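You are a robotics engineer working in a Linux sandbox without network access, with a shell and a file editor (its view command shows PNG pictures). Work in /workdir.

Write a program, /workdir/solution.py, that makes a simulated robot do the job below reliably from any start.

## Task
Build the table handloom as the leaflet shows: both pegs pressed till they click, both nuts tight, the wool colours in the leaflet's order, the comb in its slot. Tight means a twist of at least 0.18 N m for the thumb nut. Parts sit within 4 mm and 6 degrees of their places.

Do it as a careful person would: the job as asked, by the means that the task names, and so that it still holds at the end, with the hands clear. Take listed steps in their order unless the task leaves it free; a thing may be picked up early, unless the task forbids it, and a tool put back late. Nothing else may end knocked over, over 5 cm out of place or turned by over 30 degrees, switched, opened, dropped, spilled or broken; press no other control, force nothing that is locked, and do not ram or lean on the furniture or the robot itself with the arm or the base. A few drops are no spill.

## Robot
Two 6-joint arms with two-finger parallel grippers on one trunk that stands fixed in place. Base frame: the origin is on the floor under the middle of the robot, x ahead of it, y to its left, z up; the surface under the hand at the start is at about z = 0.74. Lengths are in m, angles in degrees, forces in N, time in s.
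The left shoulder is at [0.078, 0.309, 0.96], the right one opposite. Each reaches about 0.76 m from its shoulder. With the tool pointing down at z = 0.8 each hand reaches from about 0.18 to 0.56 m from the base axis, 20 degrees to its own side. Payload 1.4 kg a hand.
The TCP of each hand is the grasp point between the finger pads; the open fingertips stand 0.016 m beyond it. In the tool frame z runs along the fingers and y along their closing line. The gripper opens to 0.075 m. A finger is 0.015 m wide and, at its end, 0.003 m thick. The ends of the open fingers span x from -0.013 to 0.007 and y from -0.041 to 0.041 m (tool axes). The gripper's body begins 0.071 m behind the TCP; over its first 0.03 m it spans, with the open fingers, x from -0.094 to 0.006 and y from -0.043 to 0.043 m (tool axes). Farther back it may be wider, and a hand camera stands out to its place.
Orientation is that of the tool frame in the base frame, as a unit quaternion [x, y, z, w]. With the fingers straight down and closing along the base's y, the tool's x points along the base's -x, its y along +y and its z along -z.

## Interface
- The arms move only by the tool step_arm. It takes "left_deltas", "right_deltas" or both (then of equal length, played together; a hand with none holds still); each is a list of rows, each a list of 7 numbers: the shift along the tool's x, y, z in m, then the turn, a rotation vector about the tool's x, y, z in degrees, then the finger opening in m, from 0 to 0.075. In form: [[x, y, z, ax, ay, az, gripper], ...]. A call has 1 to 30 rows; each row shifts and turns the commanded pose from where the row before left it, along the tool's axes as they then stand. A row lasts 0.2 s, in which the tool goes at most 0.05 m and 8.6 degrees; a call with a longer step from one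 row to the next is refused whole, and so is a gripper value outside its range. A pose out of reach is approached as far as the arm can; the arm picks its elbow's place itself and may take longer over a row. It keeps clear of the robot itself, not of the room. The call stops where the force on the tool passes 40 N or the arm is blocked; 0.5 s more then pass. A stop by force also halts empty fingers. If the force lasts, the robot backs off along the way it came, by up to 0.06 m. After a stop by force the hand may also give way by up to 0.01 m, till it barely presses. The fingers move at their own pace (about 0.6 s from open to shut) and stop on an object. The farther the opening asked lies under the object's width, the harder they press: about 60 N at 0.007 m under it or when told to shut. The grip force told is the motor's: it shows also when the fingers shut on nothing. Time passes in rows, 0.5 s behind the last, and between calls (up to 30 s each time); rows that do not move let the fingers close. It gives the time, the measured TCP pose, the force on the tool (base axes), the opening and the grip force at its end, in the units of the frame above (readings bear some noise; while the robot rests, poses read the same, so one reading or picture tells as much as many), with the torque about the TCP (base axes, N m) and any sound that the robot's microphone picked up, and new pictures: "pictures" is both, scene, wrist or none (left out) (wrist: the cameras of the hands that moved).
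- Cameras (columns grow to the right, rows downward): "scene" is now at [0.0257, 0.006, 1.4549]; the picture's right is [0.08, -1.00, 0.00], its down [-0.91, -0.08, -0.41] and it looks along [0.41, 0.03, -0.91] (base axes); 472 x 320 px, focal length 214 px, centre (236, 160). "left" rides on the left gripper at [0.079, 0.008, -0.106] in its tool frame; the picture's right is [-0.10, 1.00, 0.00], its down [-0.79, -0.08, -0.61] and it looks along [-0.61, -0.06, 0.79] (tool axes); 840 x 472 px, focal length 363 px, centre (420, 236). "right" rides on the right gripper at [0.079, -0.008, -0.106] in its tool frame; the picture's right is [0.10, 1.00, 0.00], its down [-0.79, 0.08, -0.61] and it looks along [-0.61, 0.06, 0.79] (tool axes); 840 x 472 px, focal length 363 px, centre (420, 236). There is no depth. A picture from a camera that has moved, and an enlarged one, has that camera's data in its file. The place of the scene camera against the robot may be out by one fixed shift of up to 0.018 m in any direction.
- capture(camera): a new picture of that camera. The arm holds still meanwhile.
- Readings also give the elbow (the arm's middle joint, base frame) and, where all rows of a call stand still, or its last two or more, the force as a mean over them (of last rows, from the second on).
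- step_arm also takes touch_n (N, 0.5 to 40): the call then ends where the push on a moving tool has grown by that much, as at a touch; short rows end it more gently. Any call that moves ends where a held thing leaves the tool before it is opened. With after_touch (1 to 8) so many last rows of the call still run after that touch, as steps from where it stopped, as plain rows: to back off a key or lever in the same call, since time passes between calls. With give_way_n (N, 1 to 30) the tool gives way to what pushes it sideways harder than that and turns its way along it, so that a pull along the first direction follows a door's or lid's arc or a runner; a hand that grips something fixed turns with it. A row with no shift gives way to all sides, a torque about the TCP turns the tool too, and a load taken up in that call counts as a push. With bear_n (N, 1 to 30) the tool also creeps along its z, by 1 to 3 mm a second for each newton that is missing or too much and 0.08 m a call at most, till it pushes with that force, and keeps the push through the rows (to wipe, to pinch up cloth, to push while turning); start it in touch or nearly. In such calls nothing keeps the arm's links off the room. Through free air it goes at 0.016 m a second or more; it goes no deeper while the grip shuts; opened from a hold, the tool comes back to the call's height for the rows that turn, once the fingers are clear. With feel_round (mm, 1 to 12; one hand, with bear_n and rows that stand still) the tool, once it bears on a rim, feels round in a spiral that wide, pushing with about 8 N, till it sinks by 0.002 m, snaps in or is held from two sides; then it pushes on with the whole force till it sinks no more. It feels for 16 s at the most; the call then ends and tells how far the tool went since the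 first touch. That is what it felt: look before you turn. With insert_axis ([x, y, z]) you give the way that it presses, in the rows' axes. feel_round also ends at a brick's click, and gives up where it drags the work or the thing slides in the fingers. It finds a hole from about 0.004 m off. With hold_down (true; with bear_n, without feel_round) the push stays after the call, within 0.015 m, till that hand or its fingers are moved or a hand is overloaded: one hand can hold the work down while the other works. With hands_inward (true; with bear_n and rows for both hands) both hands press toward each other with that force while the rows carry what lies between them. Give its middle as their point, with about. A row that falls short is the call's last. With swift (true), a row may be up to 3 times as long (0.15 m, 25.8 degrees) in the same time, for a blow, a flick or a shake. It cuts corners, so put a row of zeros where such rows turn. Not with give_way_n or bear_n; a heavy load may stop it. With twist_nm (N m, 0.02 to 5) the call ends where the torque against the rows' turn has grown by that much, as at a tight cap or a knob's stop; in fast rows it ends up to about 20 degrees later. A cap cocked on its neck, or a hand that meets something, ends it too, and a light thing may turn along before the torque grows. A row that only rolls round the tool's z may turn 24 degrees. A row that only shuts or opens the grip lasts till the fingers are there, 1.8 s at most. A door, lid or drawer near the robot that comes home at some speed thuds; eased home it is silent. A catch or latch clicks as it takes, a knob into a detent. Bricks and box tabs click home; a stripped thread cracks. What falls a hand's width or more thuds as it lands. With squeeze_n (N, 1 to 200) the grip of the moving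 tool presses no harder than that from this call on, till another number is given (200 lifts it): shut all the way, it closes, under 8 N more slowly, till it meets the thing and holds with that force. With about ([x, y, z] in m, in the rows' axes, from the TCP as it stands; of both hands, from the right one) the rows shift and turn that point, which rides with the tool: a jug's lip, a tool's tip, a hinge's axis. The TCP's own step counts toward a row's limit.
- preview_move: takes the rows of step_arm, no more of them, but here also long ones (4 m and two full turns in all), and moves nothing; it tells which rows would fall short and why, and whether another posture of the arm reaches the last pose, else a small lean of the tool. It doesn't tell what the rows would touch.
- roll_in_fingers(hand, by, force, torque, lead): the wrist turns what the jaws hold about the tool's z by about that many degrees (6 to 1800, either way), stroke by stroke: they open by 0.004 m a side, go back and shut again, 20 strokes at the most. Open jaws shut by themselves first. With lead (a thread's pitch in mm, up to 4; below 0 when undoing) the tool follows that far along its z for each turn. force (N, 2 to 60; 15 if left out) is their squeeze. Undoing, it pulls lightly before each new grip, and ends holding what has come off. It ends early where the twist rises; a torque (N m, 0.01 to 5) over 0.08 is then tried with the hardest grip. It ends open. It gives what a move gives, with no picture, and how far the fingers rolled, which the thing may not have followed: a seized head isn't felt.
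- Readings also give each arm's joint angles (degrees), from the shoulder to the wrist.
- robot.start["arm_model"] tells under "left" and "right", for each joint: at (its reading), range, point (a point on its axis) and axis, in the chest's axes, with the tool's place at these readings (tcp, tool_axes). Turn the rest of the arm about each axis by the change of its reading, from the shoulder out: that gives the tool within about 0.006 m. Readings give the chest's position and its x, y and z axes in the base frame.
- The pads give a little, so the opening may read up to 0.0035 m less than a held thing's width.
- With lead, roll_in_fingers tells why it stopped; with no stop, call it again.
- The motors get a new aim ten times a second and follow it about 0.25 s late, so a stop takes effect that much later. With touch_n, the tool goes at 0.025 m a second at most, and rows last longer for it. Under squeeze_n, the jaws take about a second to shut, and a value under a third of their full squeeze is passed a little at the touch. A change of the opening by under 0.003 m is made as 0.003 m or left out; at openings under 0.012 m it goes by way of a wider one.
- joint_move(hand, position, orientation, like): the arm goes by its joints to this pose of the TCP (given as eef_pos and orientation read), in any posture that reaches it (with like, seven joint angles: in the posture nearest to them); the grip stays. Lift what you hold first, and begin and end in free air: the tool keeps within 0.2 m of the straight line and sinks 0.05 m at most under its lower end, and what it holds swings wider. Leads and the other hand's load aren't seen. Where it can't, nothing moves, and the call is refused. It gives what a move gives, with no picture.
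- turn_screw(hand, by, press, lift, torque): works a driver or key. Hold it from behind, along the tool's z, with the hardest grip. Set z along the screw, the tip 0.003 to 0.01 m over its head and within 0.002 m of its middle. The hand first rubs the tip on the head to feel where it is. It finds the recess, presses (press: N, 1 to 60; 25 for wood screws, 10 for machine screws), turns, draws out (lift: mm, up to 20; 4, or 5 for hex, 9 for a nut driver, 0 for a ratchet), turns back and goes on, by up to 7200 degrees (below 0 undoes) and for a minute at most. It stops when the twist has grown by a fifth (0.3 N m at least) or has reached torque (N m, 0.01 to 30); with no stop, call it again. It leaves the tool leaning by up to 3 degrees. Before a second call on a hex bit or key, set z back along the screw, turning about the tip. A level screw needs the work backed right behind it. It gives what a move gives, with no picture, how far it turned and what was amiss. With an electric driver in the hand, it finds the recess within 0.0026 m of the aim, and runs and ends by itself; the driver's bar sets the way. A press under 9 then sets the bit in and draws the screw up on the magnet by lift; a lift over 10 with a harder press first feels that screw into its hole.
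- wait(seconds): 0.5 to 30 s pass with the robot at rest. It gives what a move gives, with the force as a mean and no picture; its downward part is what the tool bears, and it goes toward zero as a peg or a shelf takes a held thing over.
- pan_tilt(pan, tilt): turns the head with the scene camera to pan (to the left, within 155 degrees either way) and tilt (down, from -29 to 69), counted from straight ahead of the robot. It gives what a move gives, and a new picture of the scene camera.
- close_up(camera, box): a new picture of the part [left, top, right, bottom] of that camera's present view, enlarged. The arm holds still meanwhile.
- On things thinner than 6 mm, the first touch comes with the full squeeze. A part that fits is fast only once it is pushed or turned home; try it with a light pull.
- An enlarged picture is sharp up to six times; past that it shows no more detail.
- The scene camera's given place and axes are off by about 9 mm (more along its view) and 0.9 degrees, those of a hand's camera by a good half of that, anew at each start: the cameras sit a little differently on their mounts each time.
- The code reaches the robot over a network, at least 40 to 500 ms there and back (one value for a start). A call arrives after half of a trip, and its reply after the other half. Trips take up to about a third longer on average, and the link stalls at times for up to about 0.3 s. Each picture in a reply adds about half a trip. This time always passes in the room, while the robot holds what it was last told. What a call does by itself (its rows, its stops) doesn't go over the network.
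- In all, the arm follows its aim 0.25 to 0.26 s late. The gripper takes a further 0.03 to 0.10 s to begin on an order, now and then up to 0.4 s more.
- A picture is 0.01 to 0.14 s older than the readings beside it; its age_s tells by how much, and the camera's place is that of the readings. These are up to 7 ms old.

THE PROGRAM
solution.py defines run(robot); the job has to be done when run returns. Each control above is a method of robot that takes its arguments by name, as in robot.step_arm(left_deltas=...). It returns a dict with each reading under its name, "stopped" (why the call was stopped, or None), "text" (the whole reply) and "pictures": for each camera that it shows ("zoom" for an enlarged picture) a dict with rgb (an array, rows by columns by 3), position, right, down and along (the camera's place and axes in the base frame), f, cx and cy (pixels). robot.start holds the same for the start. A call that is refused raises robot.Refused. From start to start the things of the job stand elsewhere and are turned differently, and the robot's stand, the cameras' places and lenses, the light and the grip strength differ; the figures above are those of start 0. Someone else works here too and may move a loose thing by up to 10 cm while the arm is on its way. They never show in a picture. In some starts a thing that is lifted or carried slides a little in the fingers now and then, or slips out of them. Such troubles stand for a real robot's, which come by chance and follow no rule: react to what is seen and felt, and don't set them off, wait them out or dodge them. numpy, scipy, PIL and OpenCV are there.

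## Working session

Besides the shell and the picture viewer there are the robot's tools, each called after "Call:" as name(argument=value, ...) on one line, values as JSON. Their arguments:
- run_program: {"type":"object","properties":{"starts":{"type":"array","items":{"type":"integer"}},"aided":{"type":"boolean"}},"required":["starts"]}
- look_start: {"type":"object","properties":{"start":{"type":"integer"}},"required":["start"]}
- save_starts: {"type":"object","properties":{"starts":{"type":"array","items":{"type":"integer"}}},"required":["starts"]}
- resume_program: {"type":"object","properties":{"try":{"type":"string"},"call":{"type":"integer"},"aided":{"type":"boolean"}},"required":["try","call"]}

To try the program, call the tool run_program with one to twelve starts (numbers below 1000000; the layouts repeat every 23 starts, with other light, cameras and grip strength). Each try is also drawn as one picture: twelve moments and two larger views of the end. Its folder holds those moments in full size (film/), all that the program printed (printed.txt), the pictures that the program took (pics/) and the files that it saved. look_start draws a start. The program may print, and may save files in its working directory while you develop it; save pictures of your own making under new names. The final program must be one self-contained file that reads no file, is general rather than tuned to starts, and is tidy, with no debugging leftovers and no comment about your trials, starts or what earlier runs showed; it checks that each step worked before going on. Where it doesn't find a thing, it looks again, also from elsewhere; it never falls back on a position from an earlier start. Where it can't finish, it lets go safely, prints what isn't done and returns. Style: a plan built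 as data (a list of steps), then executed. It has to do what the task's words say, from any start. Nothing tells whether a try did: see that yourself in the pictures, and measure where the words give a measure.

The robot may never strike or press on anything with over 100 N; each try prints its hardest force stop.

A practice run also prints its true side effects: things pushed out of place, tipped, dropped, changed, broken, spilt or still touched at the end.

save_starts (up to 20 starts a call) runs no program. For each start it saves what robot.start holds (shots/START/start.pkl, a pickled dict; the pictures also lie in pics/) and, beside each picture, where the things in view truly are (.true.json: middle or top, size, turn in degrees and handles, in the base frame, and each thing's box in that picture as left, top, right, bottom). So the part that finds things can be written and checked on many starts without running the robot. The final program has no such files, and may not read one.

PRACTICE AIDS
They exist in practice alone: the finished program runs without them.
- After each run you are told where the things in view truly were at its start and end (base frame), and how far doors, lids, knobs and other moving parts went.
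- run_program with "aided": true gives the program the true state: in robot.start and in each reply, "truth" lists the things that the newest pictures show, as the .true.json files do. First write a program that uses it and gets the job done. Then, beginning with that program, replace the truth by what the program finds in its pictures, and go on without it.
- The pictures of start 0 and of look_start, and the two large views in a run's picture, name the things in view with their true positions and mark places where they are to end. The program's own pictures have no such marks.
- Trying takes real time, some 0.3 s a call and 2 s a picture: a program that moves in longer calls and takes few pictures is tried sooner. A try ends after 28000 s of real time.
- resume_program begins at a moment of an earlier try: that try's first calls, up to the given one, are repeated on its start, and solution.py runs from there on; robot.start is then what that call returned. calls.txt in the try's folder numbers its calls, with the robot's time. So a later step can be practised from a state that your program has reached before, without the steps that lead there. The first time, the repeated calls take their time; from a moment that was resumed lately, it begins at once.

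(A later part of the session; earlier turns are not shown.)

```bash
cd /workdir && cat src/30_vision.py src/35_node.py src/55_survey.py
```

```text
# ---------------------------------------------------------------- pictures

class View:
    """One picture with its camera."""

    def __init__(self, picture):
        self.rgb = picture['rgb']
        axes = np.array([picture[k] for k in ('right', 'down', 'along')], float).T
        self.T = pose(Rotation.from_matrix(axes).as_matrix(), picture['position'])
        self.f, self.c = picture['f'], np.array([picture['cx'], picture['cy']]) - .5
        self.size = np.array(self.rgb.shape[1::-1])
        self.cache = {}

    def pixel(self, P):
        """Where points in the camera's frame show."""
        P = np.asarray(P)
        return self.c + self.f * P[..., :2] / np.maximum(P[..., 2:], .005)

    def inside(self, uv, border=3):
        return ((uv > border) & (uv < self.size - 1 - border)).all(-1)

    def tones(self, blur):
        """Brightness and two colour differences, the colours stressed so that shadows count for less."""
        if blur not in self.cache:
            mix = np.array([[1 / 3, 1 / 3, 1 / 3], [1.6, 0, -1.6], [-1.2, 2.4, -1.2]], np.float32)
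            self.cache[blur] = cv2.transform(cv2.GaussianBlur(self.rgb.astype(np.float32), (0, 0), blur), mix)
        return self.cache[blur]

    def slopes(self, blur):
        """Each pixel's edge as a vector with twice the edge's angle and a length of up to one."""
        if ('slopes', blur) not in self.cache:
            tones = self.tones(blur)
            light = cv2.GaussianBlur(tones[..., 0], (0, 0), 2 * blur) + 14
            gx, gy = (cv2.Sobel(tones, cv2.CV_32F, *d, ksize=3, scale=1 / 8) for d in ((1, 0), (0, 1)))
            xx, yy, xy = (np.einsum('ijk,ijk->ij', a, b) for a, b in ((gx, gx), (gy, gy), (gx, gy)))
            slope = np.sqrt(xx + yy + 1e-9)
            weight = 1 / (slope + light * np.float32(.05 / blur)) / slope
            self.cache['slopes', blur] = np.dstack([(xx - yy) * weight, 2 * xy * weight])
        return self.cache['slopes', blur]

    @staticmethod
    def sample(image, uv):
        flat = uv.reshape(-1, uv.shape[-2], 2).astype(np.float32)
        out = [cv2.remap(image, flat[i:i + 30000], None, cv2.INTER_LINEAR, borderMode=cv2.BORDER_REPLICATE)
               for i in range(0, len(flat), 30000)]
        return np.concatenate(out).reshape(*uv.shape[:-1], -1)

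    def edge_scores(self, uv, normal, blur):
        """How well points lie on edges of the picture that have their normals: from -1 to 1."""
        m, nx, ny = self.sample(self.slopes(blur), uv), normal[..., 0], normal[..., 1]
        return (m[..., 0] * (nx * nx - ny * ny) + m[..., 1] * 2 * nx * ny) * self.inside(uv)

    def find_edges(self, uv, normal, reach):
        """The way along each normal to the likeliest edge in the picture, and that edge's strength."""
        step = max(.5, reach / 12)
        s = np.arange(-int(reach / step) - 2, int(reach / step) + 3) * step
        along = normal[:, ::-1] * [1, -1]
        line = uv[:, None] + s[None, :, None] * normal[:, None]
        image = self.tones(.8 if reach < 9 else 1.5)
        profile = sum(self.sample(image, line + k * along[:, None]) for k in (-2, -1, 0, 1, 2)) / 5
        g = np.linalg.norm(profile[:, 2:] - profile[:, :-2], axis=2) / (2 * step) / (profile[..., :1].mean(1) + 14)
        s, mid, before, after = s[2:-2], g[:, 1:-1], g[:, :-2], g[:, 2:]
        merit = (mid >= before) * (mid > after) * mid / (mid + .06) * np.exp(-1.2 * (s / reach) ** 2)
        i, k = np.arange(len(uv)), merit.argmax(1)
        m, a, b = mid[i, k], before[i, k], after[i, k]
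        offset = s[k] + step * np.clip(.5 * (b - a) / np.maximum(2 * m - a - b, 1e-9), -.5, .5)
        return offset, np.where(merit[i, k] > 0, m, 0)


def stitch(tiles):
    """One picture made of enlargements of the same view."""
    f = tiles[0]['f']
    spans = np.array([[(np.array(c) - (t['cx'], t['cy'])) * f / t['f'] for c in ((0, 0), t['rgb'].shape[1::-1])] for t in tiles])
    low = spans[:, 0].min(0)
    size = tuple(int(n) for n in spans[:, 1].max(0) - low)
    total, weight = np.zeros((size[1], size[0], 3), np.float32), np.zeros((size[1], size[0], 1), np.float32)
    for t, (corner, _) in zip(tiles, spans):
        k = f / t['f']
        M = np.c_[k * np.eye(2), corner - low + (k - 1) / 2]
        total += cv2.warpAffine(t['rgb'].astype(np.float32), M, size)
        weight += cv2.warpAffine(np.ones(t['rgb'].shape[:2], np.float32), M, size)[..., None]
    return dict(tiles[0], rgb=(total / np.maximum(weight, 1e-3)).astype(np.uint8), cx=-low[0], cy=-low[1])


def image_normals(P, D):
    """Normals, in the picture, of edges through P along D (camera frame)."""
    d = D[..., :2] - P[..., :2] * D[..., 2:] / np.maximum(P[..., 2:], .005)
    return unit(d[..., ::-1] * [1, -1])


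class Fit:
    """Finds the unknowns x, in units of their prior spread, at which shapes' edges meet the pictures' edges.

    sights lists (view, shape, group); the shapes of a group are expected to be off by about the same way.
    place(x) gives each sight's pose in its camera's frame.
    blockers(x) gives, for each sight, a list of (shape, pose in the camera's frame, margin) that may hide it.
    """

    def __init__(self, sights, place, size, blockers=None):
        self.sights, self.place, self.size, self.blockers = sights, place, size, blockers

    def edges(self, x, border=3):
        """For each sight, the edge points that should show."""
        out = []
        blockers = self.blockers(x) if self.blockers else [[]] * len(self.sights)
        for (view, shape, _), T, others in zip(self.sights, self.place(x), blockers):
            P, D, W = shape.outline(inv(T)[:3, 3])
            C = apply(T, P)
            keep = view.inside(view.pixel(C), border) & (C[:, 2] > .02)
            for other, U, margin in others:
                if keep.any():
                    V = inv(U)
                    keep[keep] = ~other.hides(apply(V, C[keep]), V[:3, 3], margin)
            out.append((P[keep], D[keep], W[keep]))
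        return out

    def project(self, x, edges):
        """For each sight: pixels, normals and how the pixels move with x."""
        poses = np.array(self.place(x))
        change = np.array([np.array(self.place(x + 1e-3 * e)) - poses for e in np.eye(self.size)])[:, :, :3] * 1e3
        out = []
        for i, ((view, _, _), T, (P, D, _)) in enumerate(zip(self.sights, poses, edges)):
            C = apply(T, P)
            C[:, 2] = np.maximum(C[:, 2], .005)
            dC = (change[:, i] @ np.c_[P, np.ones(len(P))].T).T
            J = view.f / C[:, 2, None, None] * (dC[:, :2] - (C[:, :2] / C[:, 2:])[..., None] * dC[:, 2:])
            out.append((view.pixel(C), image_normals(C, D @ T[:3, :3].T), J))
        return out

    def step(self, x, A, weight, d, scales, noise):
        dx = np.zeros(self.size)
        for scale in scales:
            k = weight / (1 + ((d - A @ dx) / scale) ** 2) ** 2 / noise ** 2
            H = A.T @ (A * k[:, None]) + np.eye(self.size)
            dx = np.linalg.solve(H, A.T @ (k * d) - x)
        return x + dx, np.linalg.inv(H)

    def starts(self, count):
        """Places to begin from: for each group, then for its halves, the shift that suits its edges best is sought."""
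        zero = np.zeros(self.size)
        found = self.project(zero, self.edges(zero, -15))
        groups = {}
        for (view, _, group), entry in zip(self.sights, found):
            groups.setdefault((group, view), []).append(entry)
        groups = [(view, *(np.concatenate(a) for a in zip(*entries))) for (_, view), entries in groups.items()]
        for view, uv, normal, J in list(groups):
            if len(uv) > 60 and np.ptp(uv, axis=0).max() > 200:
                along = uv[:, np.ptp(uv, axis=0).argmax()]
                groups += [(view, uv[k], normal[k], J[k]) for k in (along < along.mean(), along >= along.mean())]
        beams = [(0., zero, np.eye(self.size))]
        for view, uv, normal, J in groups:
            if len(uv) < 12:
                continue
            every = len(uv) // 200 + 1
            uv, normal, J = uv[::every], normal[::every], J[::every]
            grown = []
            for merit, x, cov in beams:
                M = J.mean(0)
                spread = M @ cov @ M.T + 4 * np.eye(2)
                span = min(3.5 * np.sqrt(np.linalg.eigvalsh(spread)[1]), 160)
                blur = 1.5 if span < 25 else 2.5 if span < 70 else 4.
                ticks = np.arange(-int(span / blur), int(span / blur) + 1) * blur
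                grid = np.stack(np.meshgrid(ticks, ticks), -1)
                score = view.edge_scores(uv + J @ x + grid[:, :, None], normal, blur).mean(-1)
                score = score - .012 * np.einsum('...i,ij,...j', grid, np.linalg.inv(spread), grid)
                score = score.astype(np.float32)
                peaks = np.argwhere(score >= cv2.dilate(score, np.ones((3, 3))))
                gain = cov @ M.T @ np.linalg.inv(spread)
                for i, j in sorted(peaks, key=lambda p: -score[tuple(p)])[:count]:
                    grown.append((merit + score[i, j] * min(1, len(uv) / 60), x + gain @ grid[i, j], cov - gain @ M @ cov))
            beams = sorted(grown, key=lambda b: -b[0])[:count]
        return [x for _, x, _ in beams]

    def refine(self, x, reaches=(12, 8, 5, 3, 2, 2)):
        """Returns x, its covariance and, for each sight, the number of edge points and the share that matched."""
        for turn_, reach in enumerate(reaches):
            if turn_ % 2 == 0:
                edges = self.edges(x)
            rows, weights, offsets, quality = [np.zeros((0, self.size))], [[]], [[]], []
            for (view, _, _), (_, _, W), (uv, normal, J) in zip(self.sights, edges, self.project(x, edges)):
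                if len(uv) < 3:
                    quality.append((0, 0.))
                    continue
                d, strength = view.find_edges(uv, normal, reach)
                rows.append(np.einsum('pi,pik->pk', normal, J))
                weights.append(W * strength / (strength + .03) * (strength > .008) * min(1, 60 / len(uv)))
                offsets.append(d)
                quality.append((len(uv), float(np.mean((np.abs(d) < 1.2) & (strength > .015)))))
            x, cov = self.step(x, np.vstack(rows), np.concatenate(weights), np.concatenate(offsets),
                               np.array([1, .6, .4, .3]) * reach, .5 + .15 * reach)
        return x, cov, quality

    def solve(self, count=3, enough=.8):
        best = None
        for start in self.starts(count):
            x, cov, quality = self.refine(start)
            weights = np.array([min(n, 80) for n, _ in quality]) + 1e-9
            merit = weights @ [share for _, share in quality] / weights.sum() - .001 * x @ x
            if best is None or merit > best[0]:
                best = merit, x, cov, quality
            if merit > enough:
                break
        return best[1:]


# ---------------------------------------------------------------- what is where

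def spread(mm, degrees, lever=(0, 0, 0)):
    """A square root of a pose's covariance; the turns are about a point that lies the lever behind its origin."""
    M = np.eye(6)
    M[:3, 3:] = -skew(lever)
    sizes = np.r_[np.ones(3) * mm / 1000, np.radians(np.ones(3) * degrees)]
    return (M * sizes)[:, sizes > 0]


class Node:
    """Something with a pose (rel) on a parent, or in the room if it has none, and a doubt about that pose."""

    parent, rel, root = None, None, np.zeros((6, 0))

    @property
    def T(self):
        return self.rel if self.parent is None else self.parent.T @ self.rel

    def line(self):
        return (self.parent.line() if self.parent else []) + [self]

    def doubt(self):
        return self.root

    def learn(self, root, x, cov):
        self.rel = nudge(self.rel, root @ x)


# ---------------------------------------------------------------- finding parts

# For each kind: a point inside it that shows its colour, and the ways it may lie, the usual one first
# (its turn, and after how many degrees of yaw it looks the same again).
RESTS = {
    'base': ((0, 0, DECK), [(SAME, 360)]),
    'upright': ((0, 0, .085), [(turn('x', 90), 360), (turn('x', -90), 360), (turn('y', 90), 360)]),
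    'rail': ((0, 0, .007), [(SAME, 180), (turn('y', 90), 360)]),
    'beam': ((0, 0, 0), [(SAME, 180)]),
    'heddle': ((0, 0, 0), [(SAME, 180)]),
    'comb': ((0, 0, .06), [(turn('y', 90), 360)]),
    'nut': ((0, 0, .009), [(SAME, 0), (turn('x', 180), 0), (turn('x', 90), 360)]),
    'peg': ((0, 0, .015), [(SAME, 0), (turn('x', 90), 360)]),
    'bobbin': ((0, 0, .012), [(SAME, 0), (turn('x', 90), 180)]),
}
# Redness, blueness and brightness against the table cloth's (logarithms), in the light and in the shade.
WOOD, WALNUT = [(.32, -.19, .1), (.40, -.34, -.65)], [(.2, .11, .15), (.40, -.06, -.6)]
TINTS = {
    'base': WALNUT, 'rail': WALNUT, 'comb': WALNUT, 'upright': WOOD, 'beam': WOOD, 'peg': WOOD,
    'heddle': [(.7, .08, -.6), (1.1, .05, -1.3)], 'nut': [(.35, -.62, -.1), (.5, -.95, -.6)],
    'red': [(.8, .05, -.8), (1.3, .04, -1.9)], 'blue': [(-.03, .55, -.7), (-.05, .85, -1.7)],
    'cream': [(.19, -.05, .3), (.23, -.1, -.5)], 'green': [(-.3, -.25, -.3), (-.47, -.4, -1.2)],
    'yellow': [(.33, -.65, .1), (.4, -.92, -.7)], 'black': [(.12, .08, -1.), (.3, .08, -2.5)],
}
PAINTED = {'comb': (.04, .085), 'bobbin': (0, .018)}   # the heights between which a part shows its colour


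def off_colour(tint, name):
    """How far tints lie from the range that this part shows."""
    weight = np.float32([1, 1, .12])
    a, b = np.float32(TINTS[name]) * weight
    along = np.clip((tint * weight - a) @ (b - a) / ((b - a) @ (b - a)), 0, 1)
    return np.linalg.norm(tint * weight - a - along[..., None] * (b - a), axis=-1) / (1 + norm(a[:2]) + 4 * max(0, -b[2] - .15))


class Survey:
    """A sharp picture of the whole work area from the head, and searches in it."""

    AREA = (.24, .78), (-.66, .72)

    def __init__(self, lens, picture=None):
        self.view = View(picture or stitch([lens.picture(box) for box in self.tiles(lens)]))
        self.view.lens = lens
        image = cv2.GaussianBlur(self.view.rgb.astype(np.float32), (0, 0), 1.2) + 2
        green = (image[..., 1] > image[..., 0] * 1.05) & (image[..., 1] > image[..., 2])
        image = np.log(image / np.median(image[green], 0).astype(np.float32))
        self.tints = np.dstack([image[..., 0] - image[..., 1], image[..., 2] - image[..., 1], image[..., 1]])

    def tiles(self, lens):
        frame = lens.frame
        uv = frame.pixel(apply(inv(lens.T), corners(*self.AREA, (TABLE,))))
        low, high = np.maximum(uv.min(0), 0), np.minimum(uv.max(0), frame.size)
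        size = frame.size * frame.f / 720
        xs, ys = (np.linspace(a, b - s, int(np.ceil((b - a) / (s - 2)))) for a, b, s in zip(low, high, size))
        return [[float(v) for v in (x, y, x + size[0], y + size[1])] for y in ys for x in xs]

    def pixel(self, P):
        return self.view.pixel(apply(inv(self.view.lens.T), P))

    def cloth(self, P):
        """At which of the points the bare table cloth shows."""
        uv = self.pixel(P)
        red, blue, light = np.moveaxis(View.sample(self.tints, uv), -1, 0)
        return (np.abs(red) < .13) & (np.abs(blue) < .13) & (light > -1.3) & self.view.inside(uv)

    def grid(self, step, z):
        x, y = (np.arange(a, b, step) for a, b in self.AREA)
        return np.stack(np.broadcast_arrays(x[:, None], y[None], z), -1)

    def spots(self, part, paint, step, height, others, deck):
        """Places on the table and trays, or on a deck, where the part's colour shows at that height."""
        layer = self.grid(step, TABLE + (DECK if deck else 0))
        if not deck and part.kind != 'base':
            layer[cv2.blur(self.cloth(layer).astype(np.float32), (int(.06 / step),) * 2) < .4] += UP * TRAY
        uv = self.pixel(layer + UP * height)
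        fits = (View.sample(paint, uv)[..., 0] > .3) & self.view.inside(uv)
        found = layer[cv2.dilate(fits.astype(np.uint8), np.ones((3, 3))) > 0]
        if deck:
            found = found[(np.abs(apply(inv(deck.T), found)[:, :2]) < (.08, .135)).all(1)]
        for other in others:
            back = inv(other.T)
            found = found[~other.shape.hides(apply(back, found + UP * (height + .001)), (back @ self.view.lens.T)[:3, 3], 0)]
        return found

    def candidates(self, part, paint, rest, period, spots, count):
        """Poses at which the shape's edges and colour suit the picture best."""
        view, back, shape = self.view, inv(self.view.lens.T), FROM_AFAR[part.kind]
        low, high = PAINTED.get(part.kind, (-1, 1))
        flesh = np.random.default_rng(0).uniform(shape.skin.min(0), shape.skin.max(0), (600, 3))
        flesh = flesh[(shape.distance(flesh) < -.002) & (flesh[:, 2] > low) & (flesh[:, 2] < high)][:30]
        yaws = np.arange(0, period, min(12, np.degrees(.008 / shape.radius))) if period else [0]
        cells, found = np.floor(spots[:, :2] / .15) @ (1, 100), []
        for cell in np.unique(cells):
            here = spots[cells == cell]
            C = apply(back, here).astype(np.float32)[:, None]
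            for yaw in yaws:
                R = turn('z', yaw) @ rest
                seen = pose(back[:3, :3]) @ R
                colour = View.sample(paint, view.pixel(C + apply(seen, flesh).astype(np.float32))).mean((1, 2))
                good = np.flatnonzero(colour > .25)
                if len(good):
                    P, D, W = shape.outline(apply(inv(shift(*here.mean(0)) @ R), view.lens.T[:3, 3]))
                    chosen = np.linspace(0, len(P) - 1, min(len(P), 90)).astype(int)
                    P, D, W = apply(seen, P[chosen]), D[chosen] @ seen[:3, :3].T, W[chosen]
                    normal = image_normals(C.mean(0) + P, D)
                    score = view.edge_scores(view.pixel(C[good] + P), normal, 1.8) @ W / W.sum() + .5 * colour[good]
                    found += [(score[i], here[good[i]], R) for i in np.argsort(-score)[:6]]
        kept = []
        for score, spot, R in sorted(found, key=lambda f: -f[0]):
            if len(kept) < count and all(norm(spot - s) > .009 or norm(R - Q) > .5 for _, s, Q in kept):
                kept.append((score, spot, R))
        return [(score, shift(*spot) @ R) for score, spot, R in kept]

    def find(self, part, others, screens=None):
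        """Looks for the part among others whose places are known, and tells whether it was found."""
        core, rests = RESTS[part.kind]
        paint = np.exp(-(off_colour(self.tints, part.colour) / .055) ** 2).astype(np.float32)
        best = .6, None, None
        decks = [None] + [other for other in others if other.kind == 'base']
        for nth, (deck, (R, period)) in enumerate(itertools.product(decks, rests)):
            x, y, z = apply(R, core)
            floor = apply(R, part.shape.skin)[:, 2].min()
            spots = self.spots(part, paint, .003 if period else .002, z - floor, others, deck)
            for score, T in self.candidates(part, paint, shift(-x, -y, -floor) @ R, period, spots, 6):
                trial = Part(part.kind, shape=FROM_AFAR[part.kind])
                trial.put(None, T, (20, 20, 1.5), (.4, .4, 4), apply(T, core))
                match = Match([(self.view, trial)], screens, (12, 9, 6, 4, 2, 2) if part.kind == 'base' else (6, 4, 3, 2))
                count, share = match.share(trial)
                T, merit = match.poses(match.x)[trial], share + .5 * (score - .8) - .1 * (nth > 0)
                if count > 25 and merit > best[0] and all(clearance(part.shape, T, o.shape, o.T) > -.004 for o in others):
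                    best = merit, match, T
            if best[0] > .75:
                break
        self.merit, match, T = best
        if match:
            match.accept()
            part.lay(T)
        return bool(match)
```

```bash
cd /workdir && cat src/60_bench.py src/65_grips.py
```

```text
# ---------------------------------------------------------------- the bench

class Obstacles:
    """What an arm has to keep clear of."""

    def __init__(self, entries):
        self.entries = entries
        self.middles = np.array([apply(T, shape.middle) for shape, T in entries])
        self.radii = np.array([shape.radius for shape, _ in entries])

    def clearance(self, bodies, enough=.03, least=-1.):
        """How far the bodies are from all of them, told only between the least and what is enough."""
        room = enough
        for shape, T in bodies:
            apart = np.linalg.norm(self.middles - apply(T, shape.middle), axis=1) - self.radii - shape.radius
            for i in np.flatnonzero(apart < room):
                room = min(room, clearance(shape, T, *self.entries[i]))
                if room < least:
                    return room
        return room


class Bench:
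    """The robot with its picture of the work: it looks, and it moves the hands clear of things."""

    TRUNK = Shape().box((-.2, .12), (-.14, .14), (.5, 1.6), False)
    LEAFLET = Shape().box((.73, .9), (-.25, .3), (TABLE, 1.1), False)

    def __init__(self, robot, kit):
        self.robot, self.rng = robot, np.random.default_rng(0)
        self.arms = [Arm(robot, side) for side in ('left', 'right')]
        self.parts = [Part(*entry) for entry in kit]
        self.base = self.parts[0]
        self.head = self.survey = None

    def other(self, arm):
        return self.arms[arm is self.arms[0]]

    @property
    def known(self):
        return [part for part in self.parts if part.rel is not None]

    # Looking

    def screens(self, lens):
        """What may stand between a camera and a part."""
        out = [(part, part.shape, SAME, .0005 if part.fitted else .001) for part in self.known]
        for arm in self.arms:
            own = lens.parent is arm
            out.append((arm, arm.gripper(camera=not own), SAME, .0008 if own else .003))
            if not own:
                out += [(arm, shape, inv(arm.T) @ T, 0) for shape, T in arm.limbs(arm.T)]
        return out

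    def match(self, views, wanted=()):
        """Fits all known parts to the views; wanted ones that fit poorly are sought a little farther off."""
        pairs = [(view, part) for view in views for part in self.known if view.lens.shows(view, part)]
        match = Match(pairs, self.screens)
        poor = [part for part in wanted if match.share(part)[0] >= 20 and match.share(part)[1] < .8]
        return Match(pairs, self.screens) if sum(match.seek(part) for part in poor) else match

    def look(self, views, *wanted):
        """Fits what the views show. If the wanted parts are among it, the fit is taken over and returned."""
        match = self.match(views, wanted)
        if all(match.sees(part) for part in wanted):
            return match.accept()
        return None

    def take_stock(self, sought):
        """With the hands out of the way, finds these parts anew on the table."""
        for arm in self.arms:
            self.travel(arm, arm.home)
        first = self.head is None
        if first:
            self.head = Lens(self.robot, 'scene', self.robot.pan_tilt(pan=0, tilt=58)['pictures']['scene'])
        self.survey = Survey(self.head)
        for part in sought:
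            part.parent = part.rel = None
        for part in sought:
            self.survey.find(part, self.known, self.screens)
        if first and self.known:
            self.head.root = spread(5, .4)
            for part in self.known:
                part.put(None, part.T, (20, 20, .5), (.3, .3, 2), part.middle)
            Match([(self.survey.view, part) for part in self.known], None, (6, 4, 3, 2, 2, 2)).accept()
            for part in self.known:
                part.lay(part.T)
            self.head.root = Node.root

    def know_hand(self, arm):
        """Finds where the hand's camera sits from how it sees the fingers, then how far the hand is off its readings."""
        own = [part.middle for part in self.known if part.middle[1] * arm.sign > self.base.middle[1] * arm.sign + .15]
        y = np.mean(own, 0)[1] if own else .3 * arm.sign
        self.travel(arm, hand_pose(0, 10, (.4, y, .88)))
        view, fingers = arm.lens.view(), Part('fingers', shape=finger_outline(arm.width))
        fingers.put(arm, arm.T, 0, 0)
        Match([(view, fingers)]).accept()
        arm.lens.root = Node.root
        self.look([view])
        x, y, _ = self.base.middle
        self.travel(arm, hand_pose(-25 * arm.sign, 25, (min(x - .1, .46), y + .07 * arm.sign, .87)))
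        self.look([arm.lens.view()], self.base)

    # Moving about

    def fixtures(self, *spared):
        """Shapes and poses of all that stands still."""
        return [(part.shape, part.T) for part in self.known if part not in spared and not part.carrier] + [
            (self.TRUNK, SAME), (self.LEAFLET, SAME)]

    @staticmethod
    def bodies(arm, T, width=None):
        """Shapes and poses of the hand at T, what it holds and its arm."""
        return [(arm.gripper(width), T)] + ([(arm.held.shape, T @ arm.held.rel)] if arm.held else []) + arm.limbs(T)[1:]

    def obstacles(self, arm):
        other = self.other(arm)
        return Obstacles(self.fixtures() + self.bodies(other, other.T) + other.limbs(other.T)[:1])

    def room(self, arm, T, obstacles, least=-1.):
        """How much room the arm, with what it holds, has at T on its way."""
        bodies = self.bodies(arm, T)
        height = min(apply(U, shape.skin)[:, 2].min() for shape, U in bodies) - TABLE - .02
        return min(height, obstacles.clearance(bodies, least=least))

    def route(self, arm, goal):
        """Poses on a free way to the goal, by the joints."""
        obstacles, kin = self.obstacles(arm), arm.kin
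        ends = np.array([arm.T, goal])
        q0, q1 = kin.angles(np.array([arm.read, arm.reading_for(goal)]))
        if np.isnan(q0 + q1).any():
            return [goal]
        offsets = np.array([gap(kin.chain(q)[0], T) for q, T in zip((q0, q1), ends)])
        rooms = np.array([self.room(arm, T, obstacles) for T in ends])
        weights = np.array([3, 3, 2.5, 1.3, 1.3, .8])

        def walk(stations):
            q = np.vstack([np.linspace(a, b, int(norm((b - a) * weights) / .13) + 2)[1:] for a, b in zip(stations, stations[1:])])
            return [nudge(kin.chain(a)[0], offsets[0] + (offsets[1] - offsets[0]) * (i + 1) / len(q)) for i, a in enumerate(q)]

        def slack(path):
            least = 1.
            for i in self.rng.permutation(len(path) - 1):
                away = np.linalg.norm(ends[:, :3, 3] - path[i][:3, 3], axis=1)
                needed = min(.022, *(rooms - .002 + .15 * away))
                least = min(least, self.room(arm, path[i], obstacles, needed) - needed)
                if least < 0:
                    break
            return least

        ways = [[q0, q1]]
        for _ in range(150):
            share = self.rng.choice([0, .3, .5, .7, 1], 2 if self.rng.random() < .6 else 1, False)
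            vias = np.array([nudge(kin.chain(q0 + (q1 - q0) * s)[0], np.r_[self.rng.normal((-.03, .01 * arm.sign, .05), .045), 0, 0, 0])
                             for s in np.sort(share)])
            if np.isfinite(kin.strain(vias)).all():
                ways.append([q0, *kin.angles(vias), q1])
        for stations in sorted(ways, key=lambda w: np.linalg.norm(np.diff(w, axis=0) * weights, axis=1).sum()):
            path = walk(stations)
            if slack(path) >= 0:
                return path
        return None

    def travel(self, arm, goal):
        if norm(gap(arm.T, goal) * (1, 1, 1, .2, .2, .2)) < .01:
            return
        other = self.other(arm)
        idle = not (other.held or other.grasped) and norm(gap(other.T, other.home)[:3]) > .05
        crowded = idle and Obstacles(self.bodies(other, other.T)).clearance(self.bodies(arm, goal)) < .03
        path = None if crowded else self.route(arm, goal)
        if path is None and idle:
            other.follow(self.route(other, other.home) or [other.T])
            path = self.route(arm, goal)
        if path is None:
            raise Trouble(f'the {arm.side} hand has no free way')
        self.check(arm, arm.follow(path))

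    @staticmethod
    def check(arm, reply):
        """Makes sure that a move ran to its end and that the hand still holds what it held."""
        if arm.held and arm.width < arm.grasped - .004:
            raise Slipped(f'the {arm.held.name} has slipped out')
        if reply['stopped']:
            raise Trouble(f'the {arm.side} arm was stopped: {reply["stopped"]}')


# ---------------------------------------------------------------- grips

ROUND = [rot(UP * a) @ X for a in np.radians(np.arange(0, 180, 15))]
FLATS = [rot(Y * a) @ X for a in np.radians(np.arange(0, 180, 45))]
BACK = .045   # how far a hand stands back from a grip before it goes in and after it lets go

# Where a part may be pinched: the point, the closing lines, the width there, and how much that grip is disliked.
PINCHES = {
    'upright': [((-.0135, 0, z + .003), [X], .057, .1 * abs(k - 1)) for k, z in enumerate(SEATS)] + [((0, 0, .018), [X], .03, .3)]
               + [((0, 0, z), [Y], .016, abs(z - .11) * 3) for z in (.07, .11, .13, .15)],
    'rail': [((0, y, .007), [X], .0234, abs(y) * 6) for y in (-.054, -.027, 0, .027, .054)]
            + [((0, y, .007), [UP], RAIL, .8) for y in (-.085, .085)],
    'beam': [((0, y, 0), FLATS, .023, abs(y) * 10) for y in (-.045, 0, .045)],
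    'heddle': [((0, y, 0), FLATS, .016, abs(y) * 10) for y in (-.045, 0, .045)],
    'comb': [((0, 0, z), [axis], width, abs(z - .06) * 10) for z in (.06, .074) for axis, width in ((X, .016), (Y, .018))],
    'nut': [((0, 0, .012), ROUND, .0292, 0)],
    'peg': [((0, 0, .016), ROUND, .022, 0), ((0, 0, .042), ROUND, .022, .6)],
    'bobbin': [((0, 0, z), ROUND, .022, 0) for z in (.004, .032)],
}
# The turns that leave a part as it is.
HALF = [SAME, turn('z', 180)]
SPUN = [turn('z', a) for a in range(0, 360, 15)]
ROLLED = [T @ turn('y', a) for T in HALF for a in range(0, 360, 45)]
ALIKE = {'upright': [SAME], 'rail': HALF, 'comb': HALF, 'beam': ROLLED, 'heddle': ROLLED, 'nut': SPUN, 'peg': SPUN,
         'bobbin': SPUN + [shift(z=.036) @ turn('x', 180) @ T for T in SPUN]}


class Grips:
    """Ways to hold a part: the tool's poses in its frame, each with the pinched point, the width and a cost."""

    def __init__(self, G, points, widths, costs):
        self.G, self.points, self.widths, self.costs = (np.array(a, float) for a in (G, points, widths, costs))

    @classmethod
    def at(cls, pinches):
        rows = []
        for point, axes, width, cost in pinches:
            for y in [*axes, *-np.array(axes)]:
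                for a in np.radians(np.arange(0, 360, 10)):
                    z = rot(y * a) @ unit(np.cross(y, UP if abs(y[2]) < .9 else X))
                    rows += [(pose(np.c_[np.cross(y, z), y, z], point - z * depth), point, width, cost + extra)
                             for depth, extra in ((.002, 0), (.008, .15))]
        return cls(*zip(*rows))

    def __getitem__(self, chosen):
        return Grips(*(a[np.atleast_1d(chosen)] for a in (self.G, self.points, self.widths, self.costs)))

    def __len__(self):
        return len(self.G)

    def off_floor(self, part, floor):
        """Those that suit the part as it lies, raised so that the fingertips clear the floor."""
        T = part.T @ self.G
        tips = T[:, 2, 3] + T[:, 2, 2] * .0155 - np.abs(T[:, 2, 0]) * .008 - np.abs(T[:, 2, 1]) * (self.widths / 2 + .012)
        rise = np.maximum(floor + .0025 - tips, 0)
        T[:, 2, 3] += rise
        return Grips(inv(part.T) @ T, self.points, self.widths, self.costs + 40 * rise)[np.flatnonzero(rise < .0065)]


class Station:
    """Where a hand takes or leaves a part: the poses the part may have there, and its way in or out as shifts."""

    def __init__(self, bench, part, poses, way, play, upright=0.):
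        self.bench, self.part, self.poses, self.way = bench, part, np.array(poses), [shift(*w) for w in way]
        self.play, self.upright, self.rooms = play, upright, {}
        self.obstacles = Obstacles(bench.fixtures(part))

    def costs(self, arm, grips):
        """How awkward each grip is for the arm, at each pose."""
        T = self.poses @ grips.G[:, None]
        cost = np.where(T[..., 2, 2] < .3, self.upright * (1 + T[..., 2, 2]), np.inf)
        for stage in [lambda U: U, lambda U: U @ shift(z=-BACK)] + [lambda U, W=W: W @ U for W in self.way]:
            good = np.isfinite(cost)
            cost[good] += arm.strain(stage(T[good])) / 2
        good, skin = np.isfinite(cost), arm.gripper(.075).skin
        skin = skin[skin[:, 2] < -.05]
        skin = np.c_[skin, np.ones(len(skin))][ConvexHull(skin).vertices]
        cost[good] += np.where((T[good][:, 2] @ skin.T).min(1) < TABLE + .022, np.inf, 0)
        return cost

    def crowding(self, arm, grip, k):
        """How hemmed in the hand is with that grip, at the k-th pose: endless if it would touch something."""
        G, width = grip.G[0], grip.widths[0]
        T = self.poses[k] @ G
        key = arm, (T.round(4) + 0).tobytes(), width
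        if key not in self.rooms:
            hand = arm.gripper(min(width + self.play, .075))
            room = .012 if clearance(arm.gripper(width + .006), G, self.part.shape, SAME) > 0 else 0
            for U in [T, T @ shift(z=-BACK / 2), T @ shift(z=-BACK)] + [W @ T for W in self.way]:
                if room > .001:
                    room = self.obstacles.clearance([(hand, U)] + arm.limbs(U)[1:], room, .001)
            self.rooms[key] = (1 - room / .012) ** 2 if room > .001 else np.inf
        return self.rooms[key]

    def ranked(self, arm, grips, costs=None, limit=np.inf):
        """The grips that work here, about the best first: cost, grip and the number of the pose."""
        costs = self.costs(arm, grips) + grips.costs[:, None] if costs is None else costs
        for flat in np.argsort(costs, None)[:min((costs < limit).sum(), 1500)]:
            i, k = np.unravel_index(flat, costs.shape)
            crowding = self.crowding(arm, grips[i], k)
            if crowding < np.inf:
                yield costs[i, k], crowding, grips[i], k

    def best(self, arm, grips, before=None, limit=np.inf):
        """The best of the grips here, and at the station before if there is one: cost, grip and the number of the pose."""
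        costs, best = None, (limit, None, None)
        if before:
            first = before.costs(arm, grips)[:, 0] + grips.costs
            good = np.flatnonzero(np.isfinite(first))
            grips = grips[good]
            costs = self.costs(arm, grips) + first[good, None]
        for cost, crowding, grip, k in self.ranked(arm, grips, costs, limit):
            if cost >= best[0]:
                break
            cost += crowding + (before.crowding(arm, grip, 0) if before else 0)
            if cost < best[0]:
                best = cost, grip, k
        return best
```

```bash
cd /workdir && cat src/70_hands.py src/80_builder.py
```

```text
# ---------------------------------------------------------------- handling

class Missing(Trouble):
    """A part is not where it was last seen."""

    def __init__(self, part):
        super().__init__(f'the {part.name} is not where it was')
        self.part = part


class Hands(Bench):
    """Takes parts up, passes them from hand to hand and lets them go."""

    PLAY = .02   # how much wider than a part the fingers open to go round it

    def __init__(self, robot, kit):
        super().__init__(robot, kit)
        self.grips = {kind: Grips.at(pinches) for kind, pinches in PINCHES.items()}

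    def reach(self, arm, part, grip):
        """Brings the open fingers round the part, looking on the way."""
        G, other = grip.G[0], self.other(arm)
        arm.opening = min(grip.widths[0] + self.PLAY, .075)
        self.travel(arm, part.T @ G @ shift(z=-BACK))
        planned = part.T
        for back in (BACK, BACK / 2):
            arm.settle(part.T @ G @ shift(z=-back), .002, 2)
            if not self.look([a.lens.view() for a in ([arm, other] if part.carrier else [arm])], part):
                raise Missing(part)
            if norm(gap(planned, part.T)[:3]) > .015:
                raise Trouble(f'the {part.name} has been moved')
        arm.settle(part.T @ G @ shift(z=-BACK / 2), .0015, 2)
        goal = part.T @ G
        self.check(arm, arm.follow([goal], .008, 3., free=False))
        if norm(gap(arm.T, goal)[:3]) > .006:
            raise Trouble(f'the fingers do not go round the {part.name}')
        arm.settle(goal, .0015, 2)

    def pinch(self, arm, part, grip, force=60):
        """Shuts the fingers, and makes sure that they have met the part."""
        arm.grip(0., squeeze_n=force)
        if abs(arm.width - grip.widths[0] + .001) > .004:
            raise Trouble(f'the fingers have not got the {part.name}')
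        arm.grasped = arm.width

    def take(self, arm, part, grip):
        """Grips the part, which then rides with the hand, centred and squared by the fingers."""
        self.reach(arm, part, grip)
        self.pinch(arm, part, grip)
        rel = inv(arm.T) @ part.T
        point, across = apply(rel, grip.points[0]), rel[:3, :3] @ grip.G[0, :3, 1]
        rel = nudge(rel, np.r_[-point * Y, np.cross(across, Y)], point)
        part.put(arm, arm.T @ rel, (1.5, .4, 1.5), (.8, 2, .8), point * (1, 0, 1))
        part.leeway = spread((5, 0, 5), (0, 10, 0), rel[:3, 3] - point * (1, 0, 1))
        arm.held, part.grip = part, grip

    def pick(self, arm, part, grip):
        self.take(arm, part, grip)
        self.check(arm, arm.follow([shift(z=BACK) @ arm.T], .012))
        if not self.look([arm.lens.view()], part):
            raise Trouble(f'the {part.name} does not sit in the fingers as it should')

    def let_go(self, arm, part):
        """Opens the fingers as far as there is room, and draws the hand back along them."""
        width, arm.held, arm.grasped = arm.width + .001, None, 0.
        other = self.other(arm)
        obstacles, away = Obstacles(self.fixtures(part) + [(other.gripper(), other.T)]), arm.T @ shift(z=-BACK)
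        openings = np.minimum(width + np.array([.028, .02, .014, .01, .007]), .075)
        arm.grip(max(openings, key=lambda w: min((w - width) / 2, obstacles.clearance([(arm.gripper(w), T) for T in (arm.T, away)]))))
        self.check(arm, arm.follow([away], .012))

    @staticmethod
    def present_grip(part):
        return Grips([inv(part.rel)], part.grip.points, part.grip.widths, [0])

    def meeting(self, giver, grip, part, offers):
        """The best of the offered grips for the other hand to take the part over by: cost, grip and the part's pose."""
        taker, rng, best = self.other(giver), np.random.default_rng(0), (np.inf, None, None)
        first = Obstacles([(giver.gripper(min(grip.widths[0] + play, .075)), grip.G[0] @ shift(z=-back))
                           for play, back in ((0, 0), (self.PLAY, 0), (self.PLAY, BACK))])
        hands = np.tile(SAME, (5000, 1, 1))
        hands[:, :3, :3] = Rotation.random(len(hands), rng).as_matrix()
        hands[:, :3, 3] = rng.uniform((.28, -.16, .88), (.5, .16, 1.12), (len(hands), 3))
        strain = giver.strain(hands) + giver.strain(hands @ shift(z=-BACK))
        poses, strain = hands[strain < 1] @ inv(grip.G[0]), strain[strain < 1]
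        fixtures = Obstacles(self.fixtures(part))
        for cost, offer in offers:
            G, width = offer.G[0], min(offer.widths[0] + self.PLAY, .075)
            if cost >= best[0]:
                break
            if first.clearance([(taker.gripper(width), G @ shift(z=-back)) for back in (0, BACK)], .01, .006) < .006:
                continue
            total = cost + (strain + taker.strain(poses @ G) + taker.strain(poses @ G @ shift(z=-BACK))) / 2
            for i in np.argsort(total)[:25]:
                if total[i] >= best[0]:
                    break
                a, b = poses[i] @ grip.G[0], poses[i] @ G
                one, two = [(giver.gripper(.075), a)] + giver.limbs(a)[1:], [(taker.gripper(width), b)] + taker.limbs(b)[1:]
                low = min(apply(T, shape.skin)[:, 2].min() for shape, T in one + two)
                if low > TABLE + .06 and min(fixtures.clearance(one + two + [(part.shape, poses[i])], least=.025),
                                             Obstacles(one[1:]).clearance(two), Obstacles(two[1:]).clearance(one)) > .025:
                    best = total[i], offer, poses[i]
        return best

    def offers(self, arm, part, station):
        """Grips with which this arm could bring the part to the station, the best first."""
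        found = itertools.islice(station.ranked(arm, self.grips[part.kind]), 150)
        return sorted(((cost + crowding, grip) for cost, crowding, grip, _ in found), key=lambda f: f[0])

    def hand_over(self, part, station):
        giver = part.carrier
        taker = self.other(giver)
        _, grip, T = self.meeting(giver, self.present_grip(part), part, self.offers(taker, part, station))
        if grip is None:
            raise Trouble(f'the {part.name} cannot be passed to the other hand')
        self.travel(giver, T @ inv(part.rel))
        self.take(taker, part, grip)
        self.let_go(giver, part)
        if not self.look([arm.lens.view() for arm in self.arms], part):
            raise Trouble(f'the {part.name} does not sit in the fingers as it should')

    def first_grip(self, part, station):
        """The arm and grip to pick the part up with, so that it gets to the station in that hand or through the other."""
        source = Station(self, part, [part.T], [UP * BACK], self.PLAY)
        grips, best = self.grips[part.kind].off_floor(part, part.points[:, 2].min()), (np.inf, None, None)
        for arm in self.arms:
            cost, grip, _ = station.best(arm, grips, source, best[0])
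            if grip:
                best = cost, arm, grip
        for arm in self.arms * int(best[0] > 2.5):
            offers = self.offers(self.other(arm), part, station)
            for cost, crowding, grip, _ in itertools.islice(source.ranked(arm, grips), 25):
                if offers and 1.5 + cost + crowding + offers[0][0] < best[0]:
                    cost += 1.5 + crowding + self.meeting(arm, grip, part, offers)[0]
                    if cost < best[0]:
                        best = cost, arm, grip
        if not best[1]:
            raise Trouble(f'the {part.name} cannot be reached')
        return best[1:]

    def fetch(self, part, station):
        """Gets the part into a hand that can bring it to the station, and tells in which of the poses there."""
        if not part.carrier:
            arm, grip = self.first_grip(part, station)
            self.pick(arm, part, grip)
        for _ in range(3):
            cost, _, k = station.best(part.carrier, self.present_grip(part))
            if cost < 4:
                return k
            self.hand_over(part, station)
        raise Trouble(f'no hand can bring the {part.name} to its place')
# ---------------------------------------------------------------- building

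class Builder(Hands):
    """The steps of the job."""

    def parking(self):
        """A pose for the base on bare cloth, square to the robot and near enough for both hands to work from above."""
        survey, base, step = self.survey, self.base, .003
        grid, back = survey.grid(step, TABLE), inv(self.base.T)
        under = base.shape.hides(apply(back, grid.reshape(-1, 3) + UP * .001), (back @ self.head.T)[:3, 3], .008)
        free = cv2.medianBlur((survey.cloth(grid) | under.reshape(grid.shape[:2])).astype(np.uint8), 5)
        nearest = min(part.middle[0] for part in self.known)
        for margin in (.025, .012, .004):
            size = (2 * (np.array([.078 + .012, .132 + margin]) / step).astype(int) + 1)
            spots = grid[(cv2.erode(free, np.ones(size, np.uint8), borderValue=0) > 0) & (grid[..., 0] > max(nearest, .375))]
            if len(spots) and spots[:, 0].min() < .47:
                return shift(*spots[np.argmin(spots[:, 0] + .4 * np.abs(spots[:, 1]))])
        raise Trouble('there is no room for the base within reach')

    def pin_grips(self, end):
        """Grips on the base's two pins that both hands can keep on its way to that pose."""
        grips = []
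        for arm in self.arms:
            stations = [Station(self, self.base, [T], [], self.PLAY, .3) for T in (self.base.T, end)]
            pin = Grips.at([((PEG_X, arm.sign * PEG_Y, .048), ROUND, .0078, 0)]).off_floor(self.base, TABLE + DECK)
            skin = arm.gripper(.03).skin
            pin = pin[np.flatnonzero((arm.sign * (pin.G[:, 1] @ np.c_[skin, np.ones(len(skin))].T)).min(1) > .015)]
            grips.append(stations[1].best(arm, pin, stations[0], 4.)[1])
        return grips

    def both(self, paths):
        """Moves both hands at once, through as many poses each."""
        reply = self.robot.step_arm(**{arm.side + '_deltas': arm.rows([arm.reading_for(T) for T in path], .05, 8.5)
                                       for arm, path in zip(self.arms, paths)})
        for arm in self.arms:
            arm.after(reply, lost=reply['stopped'])
            self.check(arm, reply)

    def slide_base(self, goal):
        """With a hand on each pin, slides the base to the goal, and eases off again."""
        base = self.base
        holds, aim = [inv(base.T) @ arm.T for arm in self.arms], base.T
        for _ in range(3):
            way = gap(base.T, goal) * (1, 1, 0, 0, 0, 1)
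            if norm(way[:2]) > .004 or abs(way[5]) > .02:
                path = between(aim, nudge(aim, way), .012, 2)
                self.both([[T @ G for T in path] for G in holds])
                left, right = (apply(arm.T @ inv(G), (PEG_X, arm.sign * PEG_Y, 0)) for arm, G in zip(self.arms, holds))
                x, y, _ = left - right
                base.lay(shift(*(left + right)[:2] / 2, TABLE) @ turn('z', np.degrees(np.arctan2(-x, y))) @ shift(-PEG_X), 3, 2)
                aim = path[-1]
        self.both([[nudge(aim @ G, gap(aim @ G, arm.T) * k) for k in (.3, .6, .9)] for arm, G in zip(self.arms, holds)])

    def draw_base(self):
        """Brings the base to where both hands reach all of the loom."""
        base, goal = self.base, self.parking()
        for _ in range(5):
            way = gap(base.T, goal) * (1, 1, 0, 0, 0, 1)
            if norm(way[:2]) < .015 and abs(way[5]) < .09:
                return
            for share in (1, .6, .3):
                end = nudge(base.T, way * share)
                grips = self.pin_grips(end)
                if all(grips):
                    break
            else:
                raise Trouble('the base cannot be reached')
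            for arm, grip in zip(self.arms, grips):
                self.reach(arm, base, grip)
                self.pinch(arm, base, grip, 30)
            self.slide_base(end)
            for arm in self.arms:
                self.let_go(arm, base)
            if not self.look([arm.lens.view() for arm in self.arms], base):
                raise Missing(base)
            base.lay(base.T, 1, .7)
        raise Trouble('the base does not come along')

    def watch(self, arm, focus, coming):
        """Sets the idle hand where its camera sees the focus from another side, clear of the other hand's poses to come."""
        worker = self.other(arm)
        poses = np.array([hand_pose(yaw, pitch, focus) @ shift(x, 0, -z) for yaw in range(-180, 180, 15)
                          for pitch in range(-20, 70, 10) for x, z in ((0, .08), (-.03, .11), (0, .14))])
        seen = apply(inv(arm.T), focus)
        staying = [arm.T] * int(.05 < seen[2] < .16 and -.02 < seen[0] < .06 and abs(seen[1]) < .06)
        poses = np.array([*staying, *poses])
        eyes = (poses @ arm.lens.rel)[:, :3, 3]
        sights, own = unit(eyes - focus), unit(worker.lens.T[:3, 3] - focus)
        costs = arm.strain(poses) + (sights @ own) ** 2 + 3 * (sights[:, 2] - .45) ** 2 + 3 * np.linalg.norm(eyes - focus, axis=1)
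        costs[:len(staying)] -= .4
        things = self.fixtures() + [body for T in coming for body in self.bodies(worker, T, min(worker.width + .02, .075))]
        obstacles, cloud = Obstacles(things), focus + np.array(corners((-.012, .012), (-.012, .012), (0, .015)))
        screens = self.fixtures() + [(worker.gripper(), coming[0])]
        best = np.inf, None
        for i in np.argsort(costs):
            if costs[i] >= best[0]:
                break
            hidden = np.zeros(len(cloud), bool)
            for shape, T in screens:
                back = inv(T)
                hidden |= shape.hides(apply(back, cloud), apply(back, eyes[i]), -.001)
            cost = costs[i] + 2 * hidden.mean()
            if cost < best[0] and self.room(arm, poses[i], obstacles, .02) >= .02:
                best = cost, poses[i]
        if best[1] is None:
            raise Trouble('the work cannot be watched')
        if not arm.held and arm.width < .07:
            arm.opening = .075 if self.room(arm, best[1], obstacles) >= .03 else arm.opening
        self.travel(arm, best[1])

    def offset(self, part, goal):
        """Looks with both hands' cameras, and tells how far the held part is from its goal."""
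        if not self.look([arm.lens.view() for arm in self.arms], part):
            raise Trouble(f'the {part.name} does not sit in the fingers as it should')
        return gap(goal(), part.T)

    def align(self, part, goal, way, within=.0006, tries=3):
        """Steers the held part to its goal, shifted by the way."""
        arm = part.carrier
        for nth in range(tries + 1):
            e = self.offset(part, goal) - np.r_[way, 0, 0, 0]
            if nth == tries or norm(e[:2]) < 1.4 * within and abs(e[2]) < 3 * within and norm(e[3:]) < 20 * within:
                return e
            arm.settle(shift(*way) @ goal() @ inv(part.rel), within, 6, part.rel)

    def enter(self, part, goal, rim, depth):
        """Lowers the held part by that depth past the rim. Where it lands on the rim, it is eased across to the hole."""
        arm, trim = part.carrier, np.zeros(6)
        self.check(arm, arm.follow([shift(z=rim - depth) @ goal() @ inv(part.rel)], .002, 1., free=False))
        for force in np.minimum(.6 * np.arange(1, 10), 3):
            e = self.offset(part, goal)
            log('      enter', e * MM, force)
            if e[2] < rim - .6 * depth:
                return True
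            if norm(e[:2]) > .005:
                break
            trim -= e * (1, 1, 0, .5, .5, .5)
            T = shift(z=e[2] - .002) @ goal()
            self.check(arm, arm.press(nudge(T, trim) @ inv(part.rel), T[:3, 3], -UP * force, .004))
        self.check(arm, arm.follow([shift(z=rim + .008) @ goal() @ inv(part.rel)], .006, 2., free=False))
        return False

    def insert(self, part, goal, rim, depth=.005):
        self.align(part, goal, UP * (rim + .008), .0015, 1)
        for _ in range(4):
            self.align(part, goal, UP * (rim + .003))
            if self.enter(part, goal, rim, depth):
                return
        raise Trouble(f'the {part.name} does not go in')

    def lower(self, part, goal, height, forces):
        """Brings the held part down to that height over its goal, pressing with these forces in turn where it sticks."""
        arm = part.carrier
        self.check(arm, arm.follow([shift(z=height) @ goal() @ inv(part.rel)], .004, 1., free=False))
        for force in forces:
            self.check(arm, arm.press(shift(z=gap(goal(), part.T)[2]) @ goal() @ inv(part.rel), part.T[:3, 3], -UP * force))
            e = self.offset(part, goal)
            log('      lower', e * MM, force, arm.force)
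            if e[2] < height + .0012:
                break
        self.check(arm, arm.follow([arm.T], .01, 2., free=False))
        return e[2] < height + .0012

    def bring(self, part, place, way, play=.012, upright=1., focus=(0, 0, 0)):
        """Fetches the part, carries it to the start of its way in and sets the other hand to watch. Returns the part's goal."""
        alike = ALIKE[part.kind]
        station = Station(self, part, [place() @ T for T in alike], way, play, upright)
        turned = alike[self.fetch(part, station)]
        arm, goal = part.carrier, lambda: place() @ turned
        coming = [shift(*w) @ goal() @ inv(part.rel) for w in [*way, (0, 0, 0)]]
        self.travel(arm, shift(z=.01) @ coming[0])
        other = self.other(arm)
        self.watch(other, apply(shift(*way[-1]) @ place(), np.multiply(focus, (1, other.sign, 1))), coming + [coming[-1] @ shift(z=-BACK)])
        return goal
```

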